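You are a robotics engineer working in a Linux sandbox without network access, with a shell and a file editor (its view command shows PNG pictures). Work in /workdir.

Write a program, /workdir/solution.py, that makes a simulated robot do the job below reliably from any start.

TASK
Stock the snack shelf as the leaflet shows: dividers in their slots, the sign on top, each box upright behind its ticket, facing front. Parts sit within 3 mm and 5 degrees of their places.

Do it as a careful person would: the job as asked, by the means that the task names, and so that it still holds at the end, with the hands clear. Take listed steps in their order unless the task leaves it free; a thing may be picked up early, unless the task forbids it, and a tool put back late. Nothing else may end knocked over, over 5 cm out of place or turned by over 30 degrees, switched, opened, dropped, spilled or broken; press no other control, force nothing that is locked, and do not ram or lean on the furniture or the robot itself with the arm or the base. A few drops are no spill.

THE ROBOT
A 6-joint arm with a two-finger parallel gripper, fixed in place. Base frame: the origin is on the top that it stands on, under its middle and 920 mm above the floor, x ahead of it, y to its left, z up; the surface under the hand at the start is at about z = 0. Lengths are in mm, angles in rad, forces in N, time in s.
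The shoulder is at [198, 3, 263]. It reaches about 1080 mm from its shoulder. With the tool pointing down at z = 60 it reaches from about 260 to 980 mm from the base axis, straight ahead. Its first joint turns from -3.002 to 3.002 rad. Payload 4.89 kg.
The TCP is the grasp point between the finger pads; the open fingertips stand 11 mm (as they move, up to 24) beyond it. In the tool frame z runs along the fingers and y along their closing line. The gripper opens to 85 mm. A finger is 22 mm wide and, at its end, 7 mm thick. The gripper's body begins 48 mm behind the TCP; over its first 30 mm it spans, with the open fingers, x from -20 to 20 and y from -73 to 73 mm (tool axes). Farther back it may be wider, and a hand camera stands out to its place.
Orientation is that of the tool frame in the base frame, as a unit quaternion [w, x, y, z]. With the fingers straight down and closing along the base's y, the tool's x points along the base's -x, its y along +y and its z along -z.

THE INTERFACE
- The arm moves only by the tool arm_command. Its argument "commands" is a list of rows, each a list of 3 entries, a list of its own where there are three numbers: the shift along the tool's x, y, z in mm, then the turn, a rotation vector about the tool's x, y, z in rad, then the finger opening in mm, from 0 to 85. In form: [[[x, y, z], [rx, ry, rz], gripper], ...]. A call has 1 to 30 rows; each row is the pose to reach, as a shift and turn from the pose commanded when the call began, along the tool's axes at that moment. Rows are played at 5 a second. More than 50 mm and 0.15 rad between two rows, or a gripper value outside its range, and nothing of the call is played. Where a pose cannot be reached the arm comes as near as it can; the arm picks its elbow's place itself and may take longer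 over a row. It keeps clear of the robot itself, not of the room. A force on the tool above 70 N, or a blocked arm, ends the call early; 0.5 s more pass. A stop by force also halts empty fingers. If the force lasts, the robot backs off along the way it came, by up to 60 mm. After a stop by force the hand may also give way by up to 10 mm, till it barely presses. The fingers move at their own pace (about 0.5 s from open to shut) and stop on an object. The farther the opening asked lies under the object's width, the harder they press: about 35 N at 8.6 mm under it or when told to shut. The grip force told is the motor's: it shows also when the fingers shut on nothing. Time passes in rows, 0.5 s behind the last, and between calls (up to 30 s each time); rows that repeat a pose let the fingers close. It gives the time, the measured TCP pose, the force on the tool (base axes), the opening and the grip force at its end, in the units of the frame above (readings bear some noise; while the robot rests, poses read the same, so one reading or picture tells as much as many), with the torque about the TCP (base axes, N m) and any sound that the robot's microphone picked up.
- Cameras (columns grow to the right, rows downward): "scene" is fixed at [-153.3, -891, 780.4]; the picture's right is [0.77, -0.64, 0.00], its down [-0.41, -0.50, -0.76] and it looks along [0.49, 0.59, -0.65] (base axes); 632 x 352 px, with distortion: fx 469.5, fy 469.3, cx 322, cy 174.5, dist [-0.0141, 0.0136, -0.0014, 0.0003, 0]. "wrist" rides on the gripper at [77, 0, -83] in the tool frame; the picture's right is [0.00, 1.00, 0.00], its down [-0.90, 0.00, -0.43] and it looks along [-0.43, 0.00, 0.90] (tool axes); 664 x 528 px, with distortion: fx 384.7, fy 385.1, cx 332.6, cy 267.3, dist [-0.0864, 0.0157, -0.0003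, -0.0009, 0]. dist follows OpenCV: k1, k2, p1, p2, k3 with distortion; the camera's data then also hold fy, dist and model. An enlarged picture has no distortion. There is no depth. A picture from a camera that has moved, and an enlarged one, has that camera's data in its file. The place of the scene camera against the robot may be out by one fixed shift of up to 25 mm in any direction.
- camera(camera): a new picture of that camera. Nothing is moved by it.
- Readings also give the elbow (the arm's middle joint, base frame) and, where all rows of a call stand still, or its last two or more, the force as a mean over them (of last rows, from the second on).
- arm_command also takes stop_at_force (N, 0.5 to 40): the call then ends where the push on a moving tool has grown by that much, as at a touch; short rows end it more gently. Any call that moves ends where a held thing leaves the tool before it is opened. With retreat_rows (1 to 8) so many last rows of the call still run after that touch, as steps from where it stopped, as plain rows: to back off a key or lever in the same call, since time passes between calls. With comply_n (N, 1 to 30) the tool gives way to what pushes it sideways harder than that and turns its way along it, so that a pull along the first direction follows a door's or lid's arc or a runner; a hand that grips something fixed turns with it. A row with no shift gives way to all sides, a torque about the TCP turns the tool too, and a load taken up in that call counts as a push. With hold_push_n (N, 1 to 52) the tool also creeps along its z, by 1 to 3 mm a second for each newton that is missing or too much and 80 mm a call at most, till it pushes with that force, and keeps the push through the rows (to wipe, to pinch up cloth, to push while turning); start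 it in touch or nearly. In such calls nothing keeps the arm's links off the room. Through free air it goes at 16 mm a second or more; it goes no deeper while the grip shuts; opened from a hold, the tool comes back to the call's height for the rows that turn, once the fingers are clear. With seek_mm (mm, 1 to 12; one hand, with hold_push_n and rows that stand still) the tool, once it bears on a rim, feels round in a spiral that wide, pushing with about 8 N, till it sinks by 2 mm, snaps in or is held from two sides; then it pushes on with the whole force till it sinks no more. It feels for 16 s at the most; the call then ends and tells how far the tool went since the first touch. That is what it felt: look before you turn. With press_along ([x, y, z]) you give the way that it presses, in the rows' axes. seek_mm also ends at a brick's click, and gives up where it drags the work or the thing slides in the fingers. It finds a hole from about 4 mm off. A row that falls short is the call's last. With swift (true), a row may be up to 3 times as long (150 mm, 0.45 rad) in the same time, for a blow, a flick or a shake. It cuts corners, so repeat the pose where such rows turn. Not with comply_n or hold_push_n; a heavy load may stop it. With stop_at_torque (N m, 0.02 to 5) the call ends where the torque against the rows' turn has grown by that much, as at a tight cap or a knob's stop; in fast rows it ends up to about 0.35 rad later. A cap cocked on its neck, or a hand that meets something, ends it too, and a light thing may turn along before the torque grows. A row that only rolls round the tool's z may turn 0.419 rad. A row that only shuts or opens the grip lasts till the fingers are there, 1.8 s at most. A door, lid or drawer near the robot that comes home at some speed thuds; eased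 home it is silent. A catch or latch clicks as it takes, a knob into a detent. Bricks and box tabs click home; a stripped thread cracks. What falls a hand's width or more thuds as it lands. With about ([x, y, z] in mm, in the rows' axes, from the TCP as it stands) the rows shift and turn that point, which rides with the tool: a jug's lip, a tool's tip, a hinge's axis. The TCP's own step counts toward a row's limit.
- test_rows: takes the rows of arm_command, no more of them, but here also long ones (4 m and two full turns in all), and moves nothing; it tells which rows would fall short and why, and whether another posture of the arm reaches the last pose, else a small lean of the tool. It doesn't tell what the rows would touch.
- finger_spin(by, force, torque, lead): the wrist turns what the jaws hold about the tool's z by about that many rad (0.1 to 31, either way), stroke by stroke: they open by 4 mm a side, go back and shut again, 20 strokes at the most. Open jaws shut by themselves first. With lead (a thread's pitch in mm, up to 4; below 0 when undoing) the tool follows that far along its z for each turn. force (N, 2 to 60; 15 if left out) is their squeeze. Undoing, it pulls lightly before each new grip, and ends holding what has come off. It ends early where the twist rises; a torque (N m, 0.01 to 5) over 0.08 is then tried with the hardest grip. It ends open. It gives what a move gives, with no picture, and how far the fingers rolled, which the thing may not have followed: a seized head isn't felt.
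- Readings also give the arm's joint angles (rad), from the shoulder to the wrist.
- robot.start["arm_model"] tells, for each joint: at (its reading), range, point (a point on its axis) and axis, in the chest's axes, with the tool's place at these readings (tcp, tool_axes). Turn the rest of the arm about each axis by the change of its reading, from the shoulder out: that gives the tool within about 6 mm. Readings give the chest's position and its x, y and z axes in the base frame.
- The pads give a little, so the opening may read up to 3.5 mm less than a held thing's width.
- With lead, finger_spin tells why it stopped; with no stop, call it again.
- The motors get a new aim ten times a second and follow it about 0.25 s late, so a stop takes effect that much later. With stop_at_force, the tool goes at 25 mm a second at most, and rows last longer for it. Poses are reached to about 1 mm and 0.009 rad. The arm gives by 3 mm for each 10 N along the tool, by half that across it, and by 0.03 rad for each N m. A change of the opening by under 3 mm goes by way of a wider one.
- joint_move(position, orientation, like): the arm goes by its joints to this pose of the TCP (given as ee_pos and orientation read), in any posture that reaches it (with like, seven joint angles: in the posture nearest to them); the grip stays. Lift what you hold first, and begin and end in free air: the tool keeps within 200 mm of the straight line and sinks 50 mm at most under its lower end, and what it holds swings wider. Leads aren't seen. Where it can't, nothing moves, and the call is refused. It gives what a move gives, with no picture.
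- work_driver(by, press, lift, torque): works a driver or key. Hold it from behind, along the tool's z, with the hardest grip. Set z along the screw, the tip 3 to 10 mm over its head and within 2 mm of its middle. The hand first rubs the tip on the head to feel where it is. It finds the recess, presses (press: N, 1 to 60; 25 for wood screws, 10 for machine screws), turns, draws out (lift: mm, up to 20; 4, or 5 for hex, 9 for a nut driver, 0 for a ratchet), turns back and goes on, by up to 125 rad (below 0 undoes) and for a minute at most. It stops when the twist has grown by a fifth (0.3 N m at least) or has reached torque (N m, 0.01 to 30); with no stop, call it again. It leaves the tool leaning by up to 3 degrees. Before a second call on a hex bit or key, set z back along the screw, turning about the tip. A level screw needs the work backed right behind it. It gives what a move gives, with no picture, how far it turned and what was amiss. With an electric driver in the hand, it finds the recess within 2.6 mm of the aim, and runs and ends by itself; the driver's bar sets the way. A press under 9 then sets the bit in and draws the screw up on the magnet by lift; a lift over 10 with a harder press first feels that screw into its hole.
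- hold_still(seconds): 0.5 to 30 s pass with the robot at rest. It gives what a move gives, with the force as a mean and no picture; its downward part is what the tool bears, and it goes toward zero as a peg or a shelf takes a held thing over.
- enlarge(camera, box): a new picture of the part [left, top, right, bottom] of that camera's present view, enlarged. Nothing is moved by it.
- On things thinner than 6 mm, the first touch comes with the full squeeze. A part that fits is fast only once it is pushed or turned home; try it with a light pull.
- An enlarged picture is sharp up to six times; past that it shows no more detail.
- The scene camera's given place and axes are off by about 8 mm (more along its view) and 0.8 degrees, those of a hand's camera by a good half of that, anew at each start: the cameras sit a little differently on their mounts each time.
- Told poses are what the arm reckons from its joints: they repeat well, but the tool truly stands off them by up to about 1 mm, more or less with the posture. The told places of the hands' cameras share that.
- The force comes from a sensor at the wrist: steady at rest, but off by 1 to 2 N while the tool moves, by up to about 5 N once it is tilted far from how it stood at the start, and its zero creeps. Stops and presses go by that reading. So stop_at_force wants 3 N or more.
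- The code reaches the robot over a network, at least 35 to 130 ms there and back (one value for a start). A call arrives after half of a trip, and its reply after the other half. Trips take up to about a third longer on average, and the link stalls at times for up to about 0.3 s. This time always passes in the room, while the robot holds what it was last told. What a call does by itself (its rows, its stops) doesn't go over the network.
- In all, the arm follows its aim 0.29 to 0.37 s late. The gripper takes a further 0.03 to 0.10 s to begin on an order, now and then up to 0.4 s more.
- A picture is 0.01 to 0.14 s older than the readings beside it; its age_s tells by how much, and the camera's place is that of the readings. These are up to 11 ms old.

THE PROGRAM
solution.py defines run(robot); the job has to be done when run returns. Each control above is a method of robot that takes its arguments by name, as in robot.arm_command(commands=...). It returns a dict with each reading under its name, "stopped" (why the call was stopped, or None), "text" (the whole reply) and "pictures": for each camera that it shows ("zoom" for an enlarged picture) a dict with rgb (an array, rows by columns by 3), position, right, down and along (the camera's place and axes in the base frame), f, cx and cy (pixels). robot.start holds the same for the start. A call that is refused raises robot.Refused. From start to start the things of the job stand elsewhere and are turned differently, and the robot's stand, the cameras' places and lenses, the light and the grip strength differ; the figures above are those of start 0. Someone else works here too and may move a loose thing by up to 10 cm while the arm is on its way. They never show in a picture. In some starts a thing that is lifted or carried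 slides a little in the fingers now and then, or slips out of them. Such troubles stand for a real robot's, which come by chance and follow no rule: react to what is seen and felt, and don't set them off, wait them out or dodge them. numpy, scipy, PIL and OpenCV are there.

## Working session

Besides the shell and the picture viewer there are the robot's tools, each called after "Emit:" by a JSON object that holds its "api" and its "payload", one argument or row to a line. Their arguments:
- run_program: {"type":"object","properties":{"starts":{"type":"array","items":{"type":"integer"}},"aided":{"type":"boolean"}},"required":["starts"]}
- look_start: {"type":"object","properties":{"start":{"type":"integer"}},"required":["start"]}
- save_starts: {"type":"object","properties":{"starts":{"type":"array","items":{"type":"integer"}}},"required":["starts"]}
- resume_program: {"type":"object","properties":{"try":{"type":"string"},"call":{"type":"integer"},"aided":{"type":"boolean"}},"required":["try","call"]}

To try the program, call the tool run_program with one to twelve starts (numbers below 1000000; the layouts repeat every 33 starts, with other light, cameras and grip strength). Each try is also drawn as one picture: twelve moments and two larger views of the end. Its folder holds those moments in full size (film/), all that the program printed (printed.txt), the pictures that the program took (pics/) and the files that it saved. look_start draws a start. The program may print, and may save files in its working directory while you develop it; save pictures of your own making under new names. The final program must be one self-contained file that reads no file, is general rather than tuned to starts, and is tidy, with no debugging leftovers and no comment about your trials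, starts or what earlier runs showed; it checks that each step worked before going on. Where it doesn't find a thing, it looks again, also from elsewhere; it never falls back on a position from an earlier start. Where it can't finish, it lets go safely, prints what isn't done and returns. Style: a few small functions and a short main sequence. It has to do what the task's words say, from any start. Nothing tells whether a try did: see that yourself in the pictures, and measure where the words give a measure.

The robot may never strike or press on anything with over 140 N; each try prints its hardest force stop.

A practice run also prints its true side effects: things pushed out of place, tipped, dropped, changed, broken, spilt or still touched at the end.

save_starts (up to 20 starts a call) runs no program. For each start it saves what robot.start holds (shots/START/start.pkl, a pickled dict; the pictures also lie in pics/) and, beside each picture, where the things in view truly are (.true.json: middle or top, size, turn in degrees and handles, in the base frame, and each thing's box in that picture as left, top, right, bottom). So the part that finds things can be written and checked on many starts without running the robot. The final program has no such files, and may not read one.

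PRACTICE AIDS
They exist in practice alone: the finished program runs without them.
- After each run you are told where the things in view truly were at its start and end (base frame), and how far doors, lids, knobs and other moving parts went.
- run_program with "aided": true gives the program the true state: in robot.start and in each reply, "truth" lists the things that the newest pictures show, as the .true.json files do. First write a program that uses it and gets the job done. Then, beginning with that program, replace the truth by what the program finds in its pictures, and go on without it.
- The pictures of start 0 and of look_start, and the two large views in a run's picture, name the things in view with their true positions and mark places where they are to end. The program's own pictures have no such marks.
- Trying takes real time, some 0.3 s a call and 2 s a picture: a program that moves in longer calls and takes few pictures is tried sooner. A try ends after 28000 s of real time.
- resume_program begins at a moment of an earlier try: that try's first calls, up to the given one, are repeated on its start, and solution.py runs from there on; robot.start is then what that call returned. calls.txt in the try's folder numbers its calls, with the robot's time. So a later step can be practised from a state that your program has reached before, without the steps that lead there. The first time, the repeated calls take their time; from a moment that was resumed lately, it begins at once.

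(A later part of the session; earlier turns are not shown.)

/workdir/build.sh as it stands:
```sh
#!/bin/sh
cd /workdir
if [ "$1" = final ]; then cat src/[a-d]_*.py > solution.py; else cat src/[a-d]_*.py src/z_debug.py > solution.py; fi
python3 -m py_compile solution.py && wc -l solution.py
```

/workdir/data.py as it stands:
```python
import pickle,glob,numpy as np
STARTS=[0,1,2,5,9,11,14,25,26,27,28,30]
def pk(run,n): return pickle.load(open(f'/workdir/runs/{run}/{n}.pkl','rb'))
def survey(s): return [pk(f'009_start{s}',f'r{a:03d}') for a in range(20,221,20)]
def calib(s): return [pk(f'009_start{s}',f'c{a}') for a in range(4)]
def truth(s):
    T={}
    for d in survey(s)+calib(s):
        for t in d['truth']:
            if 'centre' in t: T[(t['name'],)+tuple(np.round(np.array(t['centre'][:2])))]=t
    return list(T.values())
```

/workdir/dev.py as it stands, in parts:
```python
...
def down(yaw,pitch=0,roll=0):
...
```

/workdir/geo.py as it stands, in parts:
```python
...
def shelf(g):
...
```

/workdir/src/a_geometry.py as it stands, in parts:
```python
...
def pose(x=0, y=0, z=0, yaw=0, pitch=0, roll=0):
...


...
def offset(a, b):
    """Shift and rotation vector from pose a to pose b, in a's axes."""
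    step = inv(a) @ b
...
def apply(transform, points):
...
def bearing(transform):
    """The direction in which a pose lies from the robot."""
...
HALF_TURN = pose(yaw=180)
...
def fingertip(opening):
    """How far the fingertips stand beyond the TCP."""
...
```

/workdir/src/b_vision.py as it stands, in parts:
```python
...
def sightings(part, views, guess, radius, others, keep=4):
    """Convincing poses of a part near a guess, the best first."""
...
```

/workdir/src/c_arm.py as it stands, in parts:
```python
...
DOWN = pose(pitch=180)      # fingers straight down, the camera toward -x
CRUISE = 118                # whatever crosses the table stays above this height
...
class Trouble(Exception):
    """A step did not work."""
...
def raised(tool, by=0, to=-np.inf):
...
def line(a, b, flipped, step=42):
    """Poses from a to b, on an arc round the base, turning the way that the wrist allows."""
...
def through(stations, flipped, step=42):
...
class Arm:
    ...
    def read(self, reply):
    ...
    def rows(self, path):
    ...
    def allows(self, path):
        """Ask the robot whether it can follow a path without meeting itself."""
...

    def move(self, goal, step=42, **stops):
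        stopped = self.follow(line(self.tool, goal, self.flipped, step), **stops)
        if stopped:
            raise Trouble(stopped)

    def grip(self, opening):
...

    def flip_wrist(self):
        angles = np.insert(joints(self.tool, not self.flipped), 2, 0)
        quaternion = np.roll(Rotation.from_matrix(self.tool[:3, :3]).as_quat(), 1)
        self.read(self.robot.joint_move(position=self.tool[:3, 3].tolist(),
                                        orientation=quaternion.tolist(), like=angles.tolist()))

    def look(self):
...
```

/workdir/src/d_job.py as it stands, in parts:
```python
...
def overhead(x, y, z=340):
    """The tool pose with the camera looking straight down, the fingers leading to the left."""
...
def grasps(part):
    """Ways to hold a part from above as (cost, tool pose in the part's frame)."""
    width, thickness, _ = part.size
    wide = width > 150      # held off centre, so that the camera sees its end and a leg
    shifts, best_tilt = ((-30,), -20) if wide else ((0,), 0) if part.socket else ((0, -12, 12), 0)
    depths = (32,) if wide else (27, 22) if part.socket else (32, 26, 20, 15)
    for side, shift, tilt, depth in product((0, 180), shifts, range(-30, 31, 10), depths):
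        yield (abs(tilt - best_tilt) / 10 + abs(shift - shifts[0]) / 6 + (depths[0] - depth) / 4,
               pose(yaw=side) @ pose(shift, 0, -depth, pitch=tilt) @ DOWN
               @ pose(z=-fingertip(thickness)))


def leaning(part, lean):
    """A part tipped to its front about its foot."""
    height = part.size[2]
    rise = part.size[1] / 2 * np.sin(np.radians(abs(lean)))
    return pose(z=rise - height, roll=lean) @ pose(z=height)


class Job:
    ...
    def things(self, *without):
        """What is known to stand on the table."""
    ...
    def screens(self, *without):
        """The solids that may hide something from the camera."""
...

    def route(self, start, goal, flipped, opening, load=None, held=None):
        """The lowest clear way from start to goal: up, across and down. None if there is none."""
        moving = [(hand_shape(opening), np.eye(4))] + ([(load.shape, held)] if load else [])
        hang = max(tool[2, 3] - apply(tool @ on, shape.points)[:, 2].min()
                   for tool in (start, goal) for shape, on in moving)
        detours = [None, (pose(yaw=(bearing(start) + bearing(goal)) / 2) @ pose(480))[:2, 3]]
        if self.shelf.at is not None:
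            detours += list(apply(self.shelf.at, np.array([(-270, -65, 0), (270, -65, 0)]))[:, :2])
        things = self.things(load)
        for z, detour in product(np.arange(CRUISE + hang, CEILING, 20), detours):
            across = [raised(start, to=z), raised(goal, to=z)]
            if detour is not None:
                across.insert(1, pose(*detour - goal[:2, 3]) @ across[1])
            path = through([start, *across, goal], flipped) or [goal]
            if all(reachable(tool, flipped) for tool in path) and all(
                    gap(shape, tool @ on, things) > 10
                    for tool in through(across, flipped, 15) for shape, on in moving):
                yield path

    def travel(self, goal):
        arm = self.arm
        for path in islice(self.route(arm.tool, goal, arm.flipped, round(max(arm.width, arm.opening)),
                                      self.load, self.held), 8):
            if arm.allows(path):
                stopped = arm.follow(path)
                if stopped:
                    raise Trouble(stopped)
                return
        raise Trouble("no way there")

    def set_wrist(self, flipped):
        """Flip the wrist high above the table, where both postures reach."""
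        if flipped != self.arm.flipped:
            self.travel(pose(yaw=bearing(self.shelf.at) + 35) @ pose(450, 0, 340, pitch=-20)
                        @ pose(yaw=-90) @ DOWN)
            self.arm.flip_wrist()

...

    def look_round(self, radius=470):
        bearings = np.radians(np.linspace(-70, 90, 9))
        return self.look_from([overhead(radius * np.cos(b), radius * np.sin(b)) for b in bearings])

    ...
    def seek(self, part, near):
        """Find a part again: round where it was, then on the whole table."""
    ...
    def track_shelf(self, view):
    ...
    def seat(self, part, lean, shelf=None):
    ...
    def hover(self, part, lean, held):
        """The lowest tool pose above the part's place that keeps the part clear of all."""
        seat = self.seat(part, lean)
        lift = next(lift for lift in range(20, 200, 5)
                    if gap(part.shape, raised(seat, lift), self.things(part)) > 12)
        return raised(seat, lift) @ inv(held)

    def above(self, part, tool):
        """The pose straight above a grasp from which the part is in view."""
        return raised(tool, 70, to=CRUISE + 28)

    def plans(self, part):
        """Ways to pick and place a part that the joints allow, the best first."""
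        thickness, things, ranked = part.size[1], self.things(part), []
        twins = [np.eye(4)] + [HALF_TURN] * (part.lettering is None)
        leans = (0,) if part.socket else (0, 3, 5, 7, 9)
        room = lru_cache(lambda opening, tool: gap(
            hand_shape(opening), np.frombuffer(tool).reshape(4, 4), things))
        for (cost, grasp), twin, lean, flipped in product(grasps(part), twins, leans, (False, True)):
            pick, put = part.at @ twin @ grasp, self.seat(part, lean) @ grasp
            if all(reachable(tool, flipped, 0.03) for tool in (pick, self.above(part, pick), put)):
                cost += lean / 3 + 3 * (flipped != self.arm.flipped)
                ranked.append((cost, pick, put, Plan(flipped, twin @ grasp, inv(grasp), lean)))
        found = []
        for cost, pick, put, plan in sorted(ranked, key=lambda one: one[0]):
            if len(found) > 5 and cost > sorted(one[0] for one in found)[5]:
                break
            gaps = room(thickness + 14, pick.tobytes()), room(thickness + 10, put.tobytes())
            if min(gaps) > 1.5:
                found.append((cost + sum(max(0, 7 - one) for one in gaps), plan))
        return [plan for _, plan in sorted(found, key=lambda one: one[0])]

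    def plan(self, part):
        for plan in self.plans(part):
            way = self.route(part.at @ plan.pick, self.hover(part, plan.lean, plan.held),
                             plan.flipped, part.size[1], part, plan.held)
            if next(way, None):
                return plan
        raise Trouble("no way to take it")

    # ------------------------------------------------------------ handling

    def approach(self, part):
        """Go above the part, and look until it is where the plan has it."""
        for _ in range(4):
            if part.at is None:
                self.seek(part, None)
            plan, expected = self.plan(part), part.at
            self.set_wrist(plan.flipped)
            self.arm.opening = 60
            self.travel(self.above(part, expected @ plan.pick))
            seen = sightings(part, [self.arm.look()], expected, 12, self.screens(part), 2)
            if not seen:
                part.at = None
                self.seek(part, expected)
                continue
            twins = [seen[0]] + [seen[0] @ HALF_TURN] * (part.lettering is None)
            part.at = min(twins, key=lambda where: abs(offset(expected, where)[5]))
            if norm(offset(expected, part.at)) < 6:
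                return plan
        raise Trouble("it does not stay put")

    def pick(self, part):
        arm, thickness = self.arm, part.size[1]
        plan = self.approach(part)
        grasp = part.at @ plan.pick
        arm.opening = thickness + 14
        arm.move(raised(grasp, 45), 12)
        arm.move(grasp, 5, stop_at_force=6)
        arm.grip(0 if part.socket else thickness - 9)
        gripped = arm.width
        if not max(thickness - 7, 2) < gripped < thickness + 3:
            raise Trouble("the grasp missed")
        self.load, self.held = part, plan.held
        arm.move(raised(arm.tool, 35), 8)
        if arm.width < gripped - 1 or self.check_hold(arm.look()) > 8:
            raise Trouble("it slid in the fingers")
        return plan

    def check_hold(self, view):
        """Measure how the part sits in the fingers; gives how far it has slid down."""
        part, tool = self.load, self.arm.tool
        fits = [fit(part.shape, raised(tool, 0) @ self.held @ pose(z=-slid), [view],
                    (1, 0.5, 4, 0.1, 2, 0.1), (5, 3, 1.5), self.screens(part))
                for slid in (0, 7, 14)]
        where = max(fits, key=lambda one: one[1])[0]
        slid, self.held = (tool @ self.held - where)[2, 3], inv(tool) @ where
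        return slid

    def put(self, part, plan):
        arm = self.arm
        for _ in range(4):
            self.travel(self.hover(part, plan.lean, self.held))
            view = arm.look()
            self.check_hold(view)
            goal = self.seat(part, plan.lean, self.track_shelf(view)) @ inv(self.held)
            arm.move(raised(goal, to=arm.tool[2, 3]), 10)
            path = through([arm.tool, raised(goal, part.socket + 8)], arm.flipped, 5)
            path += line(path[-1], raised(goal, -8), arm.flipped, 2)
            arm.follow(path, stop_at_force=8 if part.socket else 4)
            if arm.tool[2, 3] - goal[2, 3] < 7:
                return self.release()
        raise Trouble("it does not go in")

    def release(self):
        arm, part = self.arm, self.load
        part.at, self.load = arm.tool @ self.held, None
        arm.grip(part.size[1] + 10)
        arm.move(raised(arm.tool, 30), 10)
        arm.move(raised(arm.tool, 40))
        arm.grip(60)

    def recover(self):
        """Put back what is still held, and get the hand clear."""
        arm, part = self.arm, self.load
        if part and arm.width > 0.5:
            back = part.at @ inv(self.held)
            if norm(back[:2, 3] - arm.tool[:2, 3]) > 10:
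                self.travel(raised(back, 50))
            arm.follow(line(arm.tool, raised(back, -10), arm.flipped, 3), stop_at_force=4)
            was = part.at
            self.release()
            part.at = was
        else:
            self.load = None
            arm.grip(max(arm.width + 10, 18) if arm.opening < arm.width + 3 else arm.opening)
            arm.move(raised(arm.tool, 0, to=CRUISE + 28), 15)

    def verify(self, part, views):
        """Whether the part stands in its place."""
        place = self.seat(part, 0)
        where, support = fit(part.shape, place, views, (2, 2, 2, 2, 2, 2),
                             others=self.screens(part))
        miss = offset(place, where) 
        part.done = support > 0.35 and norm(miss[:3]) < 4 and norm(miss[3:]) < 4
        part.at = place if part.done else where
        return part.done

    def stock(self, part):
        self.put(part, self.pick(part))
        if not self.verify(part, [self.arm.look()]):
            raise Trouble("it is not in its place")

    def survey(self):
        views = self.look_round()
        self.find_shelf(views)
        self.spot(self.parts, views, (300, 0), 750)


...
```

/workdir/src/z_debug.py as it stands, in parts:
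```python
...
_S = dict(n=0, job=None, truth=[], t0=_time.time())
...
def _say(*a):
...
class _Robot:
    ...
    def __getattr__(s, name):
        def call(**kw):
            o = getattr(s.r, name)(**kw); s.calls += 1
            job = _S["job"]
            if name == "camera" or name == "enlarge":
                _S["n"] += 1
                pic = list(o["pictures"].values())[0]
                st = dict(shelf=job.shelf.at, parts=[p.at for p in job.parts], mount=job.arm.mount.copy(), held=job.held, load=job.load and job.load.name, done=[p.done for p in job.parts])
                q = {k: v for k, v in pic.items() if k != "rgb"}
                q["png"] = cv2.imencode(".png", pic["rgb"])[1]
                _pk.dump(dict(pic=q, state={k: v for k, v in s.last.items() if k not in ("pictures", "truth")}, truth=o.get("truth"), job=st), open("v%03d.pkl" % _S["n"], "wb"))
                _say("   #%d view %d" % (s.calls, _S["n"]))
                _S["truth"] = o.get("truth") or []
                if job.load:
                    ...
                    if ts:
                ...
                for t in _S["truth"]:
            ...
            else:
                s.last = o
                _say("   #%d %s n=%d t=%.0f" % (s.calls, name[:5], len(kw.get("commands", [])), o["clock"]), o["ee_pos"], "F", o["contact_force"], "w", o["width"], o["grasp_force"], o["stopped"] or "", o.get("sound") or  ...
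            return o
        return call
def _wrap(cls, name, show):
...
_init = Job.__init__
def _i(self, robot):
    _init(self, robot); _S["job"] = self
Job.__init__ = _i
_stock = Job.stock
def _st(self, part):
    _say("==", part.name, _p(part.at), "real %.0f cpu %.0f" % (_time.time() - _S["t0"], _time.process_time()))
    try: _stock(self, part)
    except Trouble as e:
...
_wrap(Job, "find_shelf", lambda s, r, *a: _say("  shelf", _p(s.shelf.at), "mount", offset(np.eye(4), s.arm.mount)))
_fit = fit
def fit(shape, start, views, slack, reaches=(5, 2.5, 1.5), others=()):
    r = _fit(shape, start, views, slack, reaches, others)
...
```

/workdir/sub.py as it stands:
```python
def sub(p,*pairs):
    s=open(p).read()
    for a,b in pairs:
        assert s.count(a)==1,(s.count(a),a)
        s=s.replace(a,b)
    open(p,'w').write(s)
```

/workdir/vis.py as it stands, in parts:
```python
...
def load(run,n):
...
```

View /workdir/tmp/a.png

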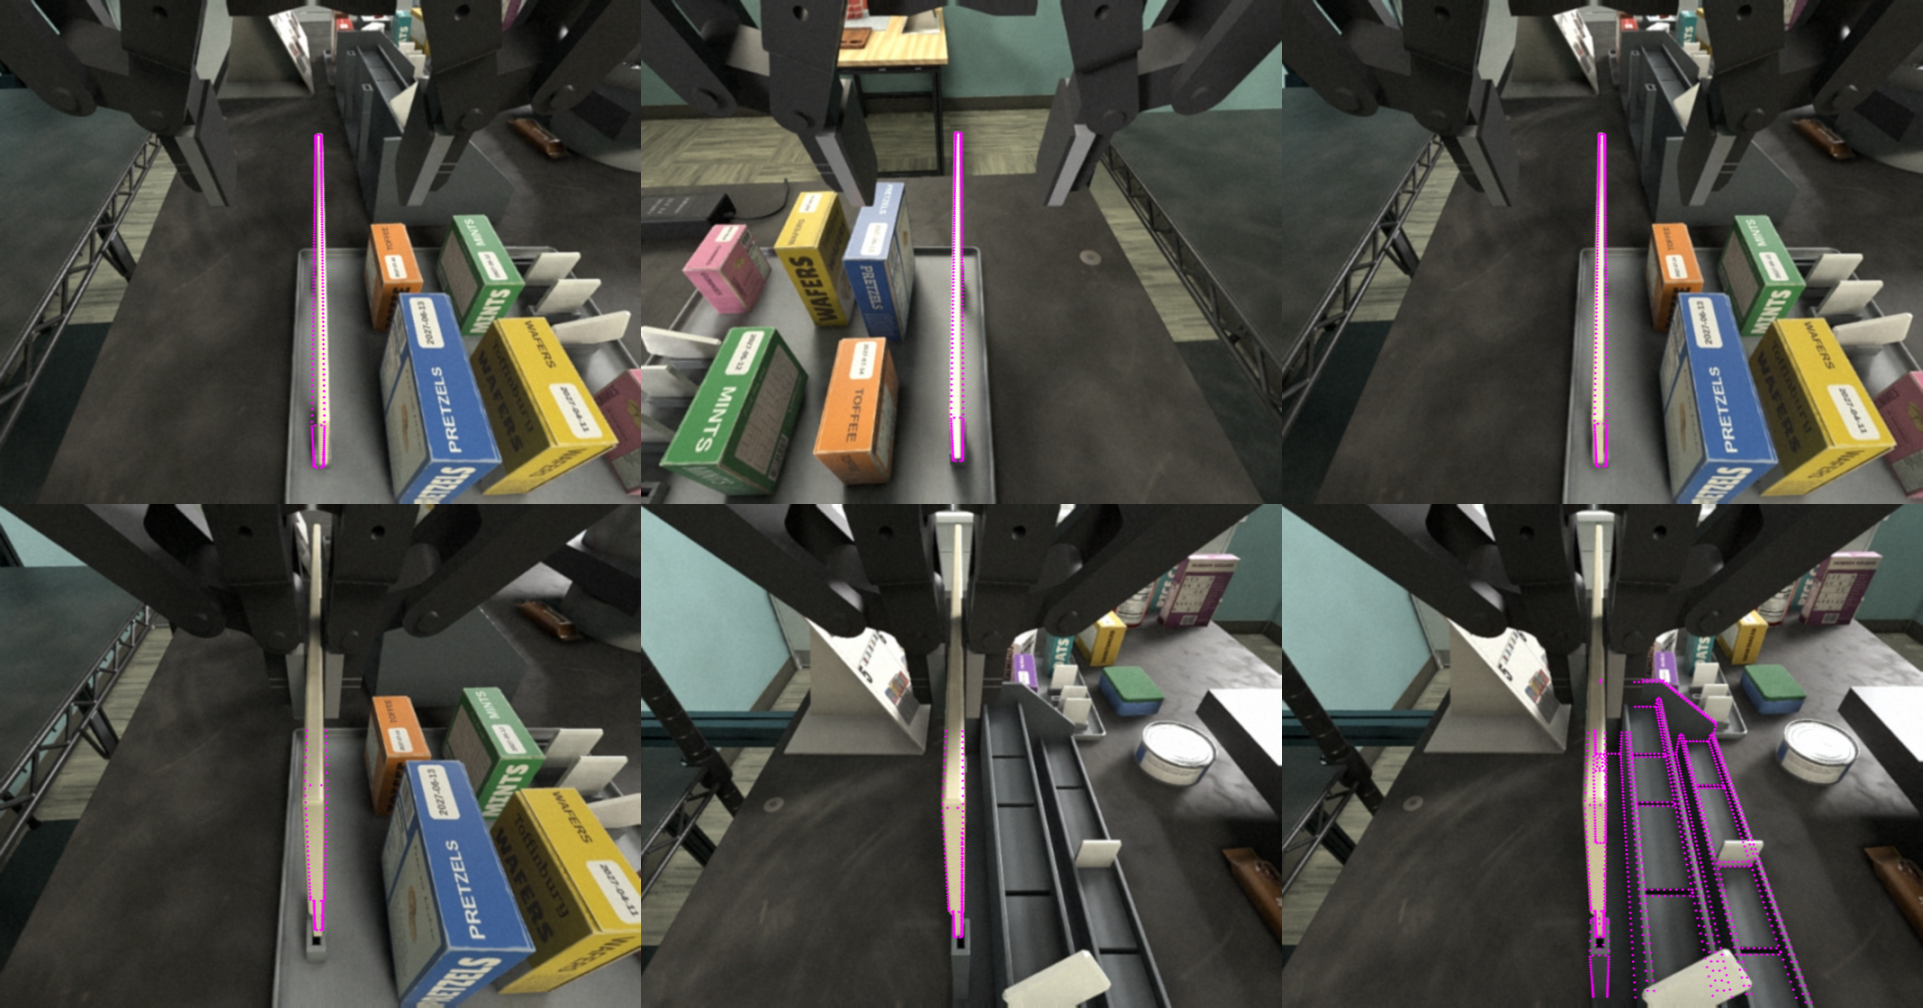

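```bash
cd /workdir && python - <<'E'
from sub import sub
import re
s=open('src/d_job.py').read()
a=s.index('    # ------------------------------------------------------------ handling')
s=s[:a]+'''    # ------------------------------------------------------------ handling

    def approach(self, part):
        """Go above the part, and look until it is where the plan has it."""
        for _ in range(4):
            if part.at is None:
                self.seek(part, None)
            plan, expected = self.plan(part), part.at
            self.set_wrist(plan.flipped)
            view = self.look_at(part, expected @ plan.pick)
            seen = sightings(part, [view], expected, 12, self.screens(part), 2)
            if not seen:
                part.at = None
                self.seek(part, expected)
                continue
            twins = [seen[0]] + [seen[0] @ HALF_TURN] * (part.lettering is None)
            part.at = min(twins, key=lambda where: abs(offset(expected, where)[5]))
            if norm(offset(expected, part.at)) < 6:
                return plan
        raise Trouble("it does not stay put")

    def pick(self, part, plan):
        arm, thickness = self.arm, part.size[1]
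        grasp = part.at @ plan.pick
        arm.opening = thickness + 14
        arm.move(raised(grasp, to=arm.tool[2, 3]), 20)
        arm.move(raised(grasp, 45), 12)
        arm.move(grasp, 5, stop_at_force=6)
        arm.grip(0 if part.socket else thickness - 9)
        gripped = arm.width
        if not max(thickness - 7, 2) < gripped < thickness + 3:
            raise Trouble("the grasp missed")
        self.load, self.held = part, plan.held
        arm.move(raised(arm.tool, 25), 8)
        if arm.width < gripped - 1:
            raise Trouble("it slid in the fingers")

    def check_hold(self, view):
        """Measure how the part sits in the fingers; it may have slid."""
        part, tool = self.load, self.arm.tool
        where = fit(part.shape, tool @ self.held, [view], (0.7, 0.5, 4, 0.1, 1.5, 0.1),
                    (6, 3, 1.5), self.screens(part))[0]
        self.held = inv(tool) @ where

    def lower(self, seat):
        """Lower the load until it bears; tells whether it has reached that seat."""
        arm, part, goal = self.arm, self.load, seat @ inv(self.held)
        arm.move(raised(goal, to=arm.tool[2, 3]), 10)
        slow = raised(goal, min(part.socket + 8, arm.tool[2, 3] - goal[2, 3]))
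        path = through([arm.tool, slow], arm.flipped, 5)
        path += line(slow, raised(goal, -10), arm.flipped, 2.5)
        arm.follow(path, stop_at_force=6 if part.socket else 4)
        if part.socket and arm.tool[2, 3] - goal[2, 3] > 4:
            arm.feel_in()
        return arm.tool[2, 3] - goal[2, 3] < 8

    def put(self, part, plan):
        for _ in range(4):
            self.travel(self.hover(part, plan.lean, self.held))
            view = self.arm.look()
            self.check_hold(view)
            if self.lower(self.seat(part, plan.lean, self.track_shelf(view))):
                return self.release()
        raise Trouble("it does not go in")

    def release(self):
        arm, part = self.arm, self.load
        part.at, self.load = arm.tool @ self.held, None
        arm.grip(part.size[1] + 10)
        arm.move(raised(arm.tool, 45), 12)

    def recover(self):
        """Put back what is still held, and get the hand clear."""
        arm, part = self.arm, self.load
        if part and arm.width > 0.5:
            was = part.at
            back = was @ inv(self.held)
            if norm(back[:2, 3] - arm.tool[:2, 3]) > 10:
                self.travel(raised(back, 50))
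            self.lower(was)
            self.release()
            part.at = was
        else:
            self.load = None
            arm.grip(min(max(arm.width + 10, 18), 85) if arm.opening < arm.width - 1 else arm.opening)
            arm.move(raised(arm.tool, to=CRUISE + 28), 15)

    def verify(self, part, views):
        """Whether the part stands in its place."""
        place = self.seat(part, 0)
        where, support = fit(part.shape, place, views, (2, 2, 2, 2, 2, 2),
                             others=self.screens(part))
        miss = offset(place, where)
        part.done = support > 0.35 and norm(miss[:3]) < 4 and norm(miss[3:]) < 4
        part.at = place if part.done else where
        return part.done

    def stock(self, part):
        plan = self.approach(part)
        self.pick(part, plan)
        self.put(part, plan)
        if not self.verify(part, [self.look_at(part, part.at @ inv(plan.held))]):
            raise Trouble("it is not in its place")

'''+s[s.index('    def survey(self):'):]
open('src/d_job.py','w').write(s)
sub('src/d_job.py',
('''(27, 22) if part.socket else (32, 26, 20, 15)''','''(27, 22, 17, 13) if part.socket else (32, 26, 20, 14)'''),
('''range(-30, 31, 10)''','''range(-40, 41, 10)'''),
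('''    def above(self, part, tool):
        """The pose straight above a grasp from which the part is in view."""
        return raised(tool, 70, to=CRUISE + 28)

''',''),
('''(pick, self.above(part, pick), put)''','''(pick, above(pick), put)'''),
('''def leaning(''','''def above(grasp):
    """The pose over a grasp from which the part is in view."""
    return raised(grasp, 75, to=CRUISE + 28)


def leaning('''),
('''    def look_round(''','''    def look_at(self, part, grasp):
        """Look from above a grasp; from a little aside if the part would show only its edge."""
        aside = (part.size[2] + 90) / 3 if part.socket else 0
        tools = [above(grasp) @ pose(y=y) for y in (aside, -aside)]
        self.arm.opening = 60
        self.travel(min(tools, key=lambda tool: abs(norm(tool[:2, 3]) - 420)))
        return self.arm.look()

    def look_round('''),
('''self.things(part)) > 12)''','''self.things(part)) > 18)'''))
sub('src/c_arm.py',
('''    def flip_wrist(''','''    def feel_in(self):
        """Press down and feel round for the opening that the held part has missed."""
        self.read(self.robot.arm_command(commands=self.rows([self.tool] * 10), hold_push_n=8,
                                         seek_mm=4, press_along=(-self.tool[2, :3]).tolist()))

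    def flip_wrist('''))
sub('src/z_debug.py',
('''                s.last = o
''','''                s.last = o
                if "seek_mm" in kw: _say("   SEEK", o["text"][:420].replace("\\n", " | "))
'''),
('''_fit = fit
''','''def _fol(s, r, path):
    if not r: _say("        err", s.tool[:3, 3] - path[-1][:3, 3], np.round(offset(path[-1], s.tool)[3:] * 10), "dz")
_wrap(Arm, "follow", _fol)
_wrap(Job, "pick", lambda s, r, *a: s.arm.look())
_wrap(Job, "lower", lambda s, r, seat: _say("   lower", r, "short", offset(seat, s.arm.tool @ s.held)))
_fit = fit
'''),
('''    _init(self, robot); _S["job"] = self
''','''    _init(self, robot); _S["job"] = self
ONLY = []
'''),
('''def _st(self, part):
''','''def _st(self, part):
    if ONLY and not any(k in part.name for k in ONLY): return
'''))
E
cat > sim.py <<'E'
"""offline kinematic rehearsal of the planner on the saved worlds"""
from lib import *
import pickle,sys
def rehearse(s):
    S,P=pickle.load(open(f'tmp/world{s}.pkl','rb'))
    class R: pass
    r=R();r.start=survey(s)[0]['state'];job=Job(r);job.shelf.at=S;arm=job.arm
    for p,a in zip(job.parts,P): p.at=a
    arm.allows=lambda path:True
    def follow(path,**k): arm.tool=path[-1];arm.width=max(arm.opening,job.load.size[1] if job.load else 0)
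    arm.follow=follow
    def flip(): arm.flipped=not arm.flipped
    arm.flip_wrist=flip;arm.look=lambda:None
    arm.tool=overhead(470,0);out=[]
    for p in job.parts:
        t0=time.time()
        if p.at is None: p.at=job.seat(p,0);out.append(p.name[:3]+':unseen');continue
        try:
            st='plan';plan=job.plan(p);st='wrist';job.set_wrist(plan.flipped);st='look';job.look_at(p,p.at@plan.pick)
            arm.tool=raised(p.at@plan.pick,25);job.load,job.held=p,plan.held;arm.opening=arm.width=p.size[1]
            st='carry';job.travel(job.hover(p,plan.lean,plan.held));arm.tool=job.seat(p,plan.lean)@inv(plan.held)
            job.release();st='verify';job.look_at(p,p.at@inv(plan.held))
            tip=apply(inv(plan.held),np.array([0,0,fingertip(p.size[1])]));tl=offset(DOWN,inv(plan.held) if inv(plan.held)[1,1]>0 else HALF_TURN@inv(plan.held))[4]
            out.append('%s:%sd%.0f%s%s'%(p.name[:3],'F' if plan.flipped else '',-tip[2],'t%.0f'%tl if abs(tl)>1 else '','l%d'%plan.lean if plan.lean else '')+('(%.0fs)'%(time.time()-t0) if time.time()-t0>4 else ''))
        except Trouble as e:
            out.append('\033[0m**%s:%s r=%.0f**'%(p.name[:3],st,norm(p.at[:2,3])));job.load=None;arm.tool=raised(arm.tool,to=200)
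        p.at=job.seat(p,0)
    print(s,'(%.0f,%.0f)'%tuple(S[:2,3]),*out,flush=True)
for s in eval(sys.argv[1]): rehearse(s)
E
export OMP_NUM_THREADS=1 OPENBLAS_NUM_THREADS=1; (python sim.py "STARTS[:6]" > tmp/o1 2>&1 & python sim.py "STARTS[6:]" > tmp/o2 2>&1; wait); cat tmp/o1 tmp/o2
```

```text
0 (328,-171) [0m**bac:plan r=512** bac:d27 bac:d27 bac:d17 fro:d27t10 fro:d13t10 fro:d27t10 fro:d22 sig:d32t-20 pre:d32 waf:d32l9 coc:d32l9 oat:d32l9 che:d32 gum:d32l7 min:d32l7 tof:d32l7 fig:d32l7 alm:d32l7
1 (278,184) bac:d27 bac:d17 bac:d27 bac:d27 fro:d27t10 fro:Fd27 fro:Fd27 fro:Fd27 sig:d32t-20 pre:d32 waf:d32l9 coc:d32l9 oat:d32l9 che:d32 gum:d26t10l7 min:Fd32l7 tof:Fd32l7 fig:Fd32l7 alm:Fd32l7
2 (358,44) bac:d17 bac:d27 bac:d27 bac:d27 fro:d27 fro:d27t10 fro:d27t10 fro:d27t10 sig:d32t-20 pre:d32 waf:d32l9 coc:d32l9 oat:d32l9 che:d32 gum:d32l7 min:d32t-20l7 tof:Fd32l7 fig:Fd32l7 alm:Fd32l7
5 (369,-13) bac:d27 bac:d27 bac:d27 bac:d27 fro:d27t10 fro:d17t10 fro:d27t10 fro:d27 sig:d32t-20 pre:d32 waf:d32l9 coc:d32l9 oat:d32l9 che:d32 gum:d32t10l9 min:Fd32l7 tof:Fd32l7 fig:Fd32l7 alm:Fd32l7
9 (391,33) bac:d27 bac:d27 bac:d17t30 bac:d27 fro:d27 fro:d22 fro:d27t10 fro:d27 sig:d32t-20 pre:d32 waf:d32l9 coc:d32l9 oat:d32l9 che:d32 gum:d32l7 min:d32t-10l7 tof:Fd32l7 fig:Fd32l7 alm:Fd32l7
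11 (339,25) bac:d17 bac:d27 bac:d27 bac:d27 fro:d27t10 fro:Fd27 fro:Fd27 fro:Fd27 sig:d32t-20 pre:d32 waf:d32l9 coc:d32l9 oat:d32l9 che:d32 gum:Fd32l7 min:Fd32l7 tof:Fd32l7 fig:Fd32l7 alm:Fd32l7
14 (346,27) bac:d27 bac:d27 bac:d27 bac:d27 fro:d17t10 fro:d27t10 fro:unseen fro:unseen sig:d32t-20 pre:d32 waf:d32l9 coc:d32l9 oat:d32l9 che:d32 gum:d32t10l9 min:Fd32l7 tof:Fd32l7 fig:Fd32l7 alm:Fd32l7
25 (321,-168) bac:d27 bac:d22 bac:d27t10 bac:d27 fro:Fd27 fro:Fd27 fro:Fd27 fro:Fd17t-40 [0m**sig:wrist r=538** [0m**pre:look r=521** [0m**waf:look r=461** [0m**coc:wrist r=743** [0m**oat:wrist r=676** che:Fd32t10 gum:Fd32l7 min:Fd32l7 tof:Fd32l7 fig:Fd32t10l7 alm:Fd32t20l7
26 (288,182) bac:d17 bac:d27 bac:d27 bac:d22 fro:d27t10 fro:d27t10 fro:d27t10 fro:d27t10 sig:d32t-20 pre:d32 waf:d32l9 coc:d32l9 oat:d32l9 che:d32 gum:d26t-10l7 min:Fd32l7 tof:Fd32l7 fig:Fd32l7 alm:Fd32t-10l7
27 (350,-26) bac:d27 bac:d27 bac:d27 bac:d27 fro:d27t10 fro:Fd27 fro:Fd27 fro:Fd27 sig:d32t-20 pre:d32 waf:d32l9 coc:d32l9 oat:d32l9 che:d32 gum:Fd32l7 min:Fd32l7 tof:Fd32l7 fig:Fd32l7 alm:Fd32l7
28 (340,26) bac:d17 bac:d27 bac:d27 bac:d27 fro:d27t10 fro:d22t10 fro:Fd27 fro:Fd27 sig:d32t-20 pre:d32 waf:d32l9 coc:d32l9 oat:d32l9 che:d32 gum:d32t-10l9 min:Fd32l7 tof:Fd32l7 fig:Fd32l7 alm:Fd32l7
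30 (386,32) bac:d27 bac:d27 bac:d17t40 bac:d27 fro:d27 fro:d27t10 fro:d27t10 fro:unseen sig:d32t-20 pre:d32 waf:d32l9 coc:d32l9 oat:d32l9 che:d32 gum:d32l7 min:d32t-10l7 tof:Fd32l7 fig:Fd32l7 alm:Fd32l7
```

```bash
cd /workdir && python - <<'E'
from sub import sub
sub('src/d_job.py',
('''    def travel(self, goal):
        arm = self.arm
        for path in islice(self.route(arm.tool, goal, arm.flipped, round(max(arm.width, arm.opening)),
                                      self.load, self.held), 8):
            if arm.allows(path):
                stopped = arm.follow(path)
                if stopped:
                    raise Trouble(stopped)
                return
        raise Trouble("no way there")
''','''    def travel(self, *goals):
        """Go to the first of the goals that can be reached."""
        arm, opening = self.arm, round(max(self.arm.width, self.arm.opening))
        for goal in goals:
            routes = self.routes(arm.tool, goal, arm.flipped, opening, self.load, self.held)
            for path in filter(arm.allows, islice(routes, 8)):
                return arm.play(path)
        raise Trouble("no way there")
'''),
('def route(self','def routes(self'),('way = self.route(','way = self.routes('),
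('''        """The lowest clear way from start to goal: up, across and down. None if there is none."""''',
'''        """Clear ways from start to goal, the lowest first: up, across and down."""'''),
('''            self.travel(pose(yaw=bearing(self.shelf.at) + 35) @ pose(450, 0, 340, pitch=-20)
                        @ pose(yaw=-90) @ DOWN)
''','''            self.travel(*(pose(yaw=around) @ pose(450, 0, 340, pitch=-20) @ pose(yaw=yaw) @ DOWN
                          for around in (35, 0, 60) for yaw in (-90, 90)))
'''),
('''        self.travel(min(tools, key=lambda tool: abs(norm(tool[:2, 3]) - 420)))
''','''        self.travel(*sorted(tools, key=lambda tool: abs(norm(tool[:2, 3]) - 420)))
'''),
('''cost += lean / 3 +''','''cost += lean ** 2 / 16 +'''))
sub('src/c_arm.py',
('''    def move(self, goal, step=42, **stops):
        stopped = self.follow(line(self.tool, goal, self.flipped, step), **stops)
        if stopped:
            raise Trouble(stopped)
''','''    def play(self, path, **stops):
        stopped = self.follow(path, **stops)
        if stopped:
            raise Trouble(stopped)

    def move(self, goal, step=42, **stops):
        self.play(line(self.tool, goal, self.flipped, step), **stops)
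'''))
E
export OMP_NUM_THREADS=1 OPENBLAS_NUM_THREADS=1; (python sim.py "[25]" > tmp/o1 2>&1 & python sim.py "[5,0]" > tmp/o2 2>&1; wait); cat tmp/o1 tmp/o2; ./build.sh
```

```text
25 (321,-168) bac:d27 bac:d22 bac:d27t10 bac:d27 fro:Fd27 fro:Fd27 fro:Fd27 fro:Fd17t-40 sig:d32t-20 pre:d32 waf:d32l9 coc:d32l7 oat:d32t40 che:d32 gum:Fd32l7 min:Fd32l7 tof:Fd32l7 fig:Fd32t10l7 alm:Fd32t20l7
5 (369,-13) bac:d27 bac:d27 bac:d27 bac:d27 fro:d27t10 fro:d17t10 fro:d27t10 fro:d27 sig:d32t-20 pre:d32 waf:d32l9 coc:d32l7 oat:d32l9 che:d32 gum:d26t-10l7 min:Fd32l7 tof:Fd32l7 fig:Fd32l7 alm:Fd32l7
0 (328,-171) [0m**bac:plan r=512** bac:d27 bac:d27 bac:d17 fro:d27t10 fro:d13t10 fro:d27t10 fro:d22 sig:d32t-20 pre:d32 waf:d32l9 coc:d32l7 oat:d32t40 che:d32 gum:d32l7 min:d32l7 tof:d32l7 fig:d32l7 alm:d32l7
981 solution.py
```

Emit:
{"api": "run_program", "payload": {
  "starts": [4,5],
  "aided": true
}}

```text
start 4: the program ran to its end; ended at 926 s after 556 calls; force stops 0; side effects: snack wafer broken; snack fig is still touched; picture: runs/014_start4/film.png
truly, at the start (base frame, mm): stepped snack shelf middle [342.0, 27.0, 56.0], turned -93.0 degrees; gummy box middle [234.0, 445.0, 34.0], turned -78.0 degrees; shelf divider middle [247.0, 372.0, 30.0], turned -80.0 degrees; mint box middle [326.0, 334.0, 39.0], turned -79.0 degrees; shelf divider middle [252.0, 342.0, 30.0], turned -80.0 degrees; toffee box middle [397.0, 346.0, 37.0], turned -78.0 degrees; shelf divider middle [290.0, -345.0, 30.0], turned -89.0 degrees; fig roll box middle [361.0, -293.0, 41.0], turned -92.0 degrees; shelf divider middle [290.0, -315.0, 30.0], turned -89.0 degrees; almond box middle [364.0, -407.0, 38.0], turned -88.0 degrees; pretzel box middle [378.0, 458.0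, 54.0], turned -81.0 degrees; shelf divider middle [257.0, 313.0, 30.0], turned -80.0 degrees; wafer box middle [307.0, 446.0, 52.0], turned -83.0 degrees; shelf divider middle [262.0, 283.0, 30.0], turned -80.0 degrees; cocoa box middle [436.0, -405.0, 56.0], turned -87.0 degrees; shelf divider middle [289.0, -285.0, 30.0], turned -89.0 degrees
truly, at the end (base frame, mm): stepped snack shelf middle [341.0, 27.0, 56.0], turned -93.0 degrees; shelf divider middle [290.0, 82.0, 34.0], turned 87.0 degrees; mint box middle [291.0, 125.0, 57.0], turned -93.0 degrees; shelf divider middle [282.0, -90.0, 34.0], turned 87.0 degrees; toffee box middle [286.0, 45.0, 55.0], turned -93.0 degrees; fig roll box middle [279.0, -40.0, 147.0], turned -93.0 degrees; shelf divider middle [364.0, 56.0, 90.0], turned 87.0 degrees; almond box middle [364.0, -407.0, 38.0], turned -88.0 degrees; shelf divider middle [357.0, -88.0, 90.0], turned 87.0 degrees; wafer box middle [368.0, 95.0, 126.0], turned -93.0 degrees; shelf divider middle [285.0, 6.0, 34.0], turned 87.0 degrees; cocoa box middle [434.0, -388.0, 56.0], turned -89.0 degrees; oat box middle [359.0, -57.0, 124.0], turned -93.0 degrees; shelf divider middle [359.0, -25.0, 90.0], turned 87.0 degrees; cheese bite box middle [354.0, -129.0, 128.0], turned -93.0 degrees; header sign middle [412.0, 24.0, 159.0], turned -93.0 degrees
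pretzels: it does not go in
pretzels: it does not go in
wafers: it does not go in
cocoa: it does not go in
cocoa: it does not go in
m.follow(path, stop_at_force=6 if part.socket else 4)
    ~~~~~~~~~~^^^^^^^^^^^^^^^^^^^^^^^^^^^^^^^^^^^^^^^^^^^^^
  File "solution.py", line 942, in g
    r = f(self, *a, **k)
  File "solution.py", line 535, in follow
    stopped = self.read(self.robot.arm_command(commands=rows, **stops))
                        ~~~~~~~~~~~~~~~~~~~~~~^^^^^^^^^^^^^^^^^^^^^^^^
  File "solution.py", line 910, in call
    o = getattr(s.r, name)(**kw); s.calls += 1
           ~~~~~~~~~~~~^^
Refused: row 1 steps farther than a row can; nothing moved

start 5: the program ran to its end; ended at 1032 s after 664 calls; force stops 0; side effects: snack wafer broken; picture: runs/014_start5/film.png
truly, at the start (base frame, mm): stepped snack shelf middle [369.0, -13.0, 56.0], turned -89.0 degrees; gummy box middle [316.0, 429.0, 34.0], turned -91.0 degrees; shelf divider middle [311.0, 355.0, 30.0], turned -93.0 degrees; mint box middle [380.0, 300.0, 39.0], turned -92.0 degrees; shelf divider middle [310.0, 325.0, 30.0], turned -93.0 degrees; shelf divider middle [277.0, -348.0, 30.0], turned -92.0 degrees; fig roll box middle [351.0, -300.0, 41.0], turned -95.0 degrees; shelf divider middle [278.0, -318.0, 30.0], turned -92.0 degrees; almond box middle [339.0, -425.0, 38.0], turned -122.0 degrees; pretzel box middle [459.0, 409.0, 54.0], turned -94.0 degrees; shelf divider middle [308.0, 295.0, 30.0], turned -93.0 degrees; wafer box middle [406.0, 417.0, 52.0], turned 88.0 degrees; shelf divider middle [306.0, 265.0, 30.0], turned -93.0 degrees; cocoa box middle [419.0, -417.0, 56.0], turned -90.0 degrees; shelf divider middle [280.0, -288.0, 30.0], turned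 -92.0 degrees; oat box middle [275.0, -422.0, 50.0], turned -90.0 degrees
truly, at the end (base frame, mm): stepped snack shelf middle [369.0, -13.0, 56.0], turned -89.0 degrees; gummy box middle [313.0, 156.0, 52.0], turned -89.0 degrees; shelf divider middle [315.0, -36.0, 34.0], turned -89.0 degrees; mint box middle [313.0, 83.0, 57.0], turned -89.0 degrees; shelf divider middle [391.0, -64.0, 90.0], turned 91.0 degrees; toffee box middle [313.0, 3.0, 55.0], turned -90.0 degrees; fig roll box middle [317.0, -82.0, 59.0], turned -89.0 degrees; almond box middle [317.0, -174.0, 56.0], turned -89.0 degrees; pretzel box middle [459.0, 421.0, 58.0], turned -92.0 degrees; shelf divider middle [315.0, -133.0, 34.0], turned 91.0 degrees; wafer box middle [389.0, 57.0, 126.0], turned -89.0 degrees; shelf divider middle [314.0, 39.0, 34.0], turned 91.0 degrees; cocoa box middle [419.0, -397.0, 56.0], turned -91.0 degrees; shelf divider middle [280.0, -289.0, 30.0], turned -92.0 degrees; oat box middle [394.0, -94.0, 124.0], turned -89.0 degrees; shelf divider middle [390.0, 16.0, 90.0], turned -89.0 degrees
back divider 4: it is not in its place
front divider 1: it does not stay put
front divider 1: it does not stay put
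front divider 4: it is not in its place
sign: it is not in its place
pretzels: it does not go in
pretzels: it does not go in
cocoa: it does not go in
cocoa: it does not go in
fig rolls: the grasp missed
almonds: it does not go in
Not done: ['back divider 4', 'front divider 1', 'front divider 4', 'sign', 'pretzels', 'cocoa']
```

```bash
cd /workdir; ls -d runs/014*; tail -qn1 runs/014*/log.txt
```

```text
runs/014_start4
runs/014_start5
END real 1476 cpu 74
END real 1580 cpu 91
```

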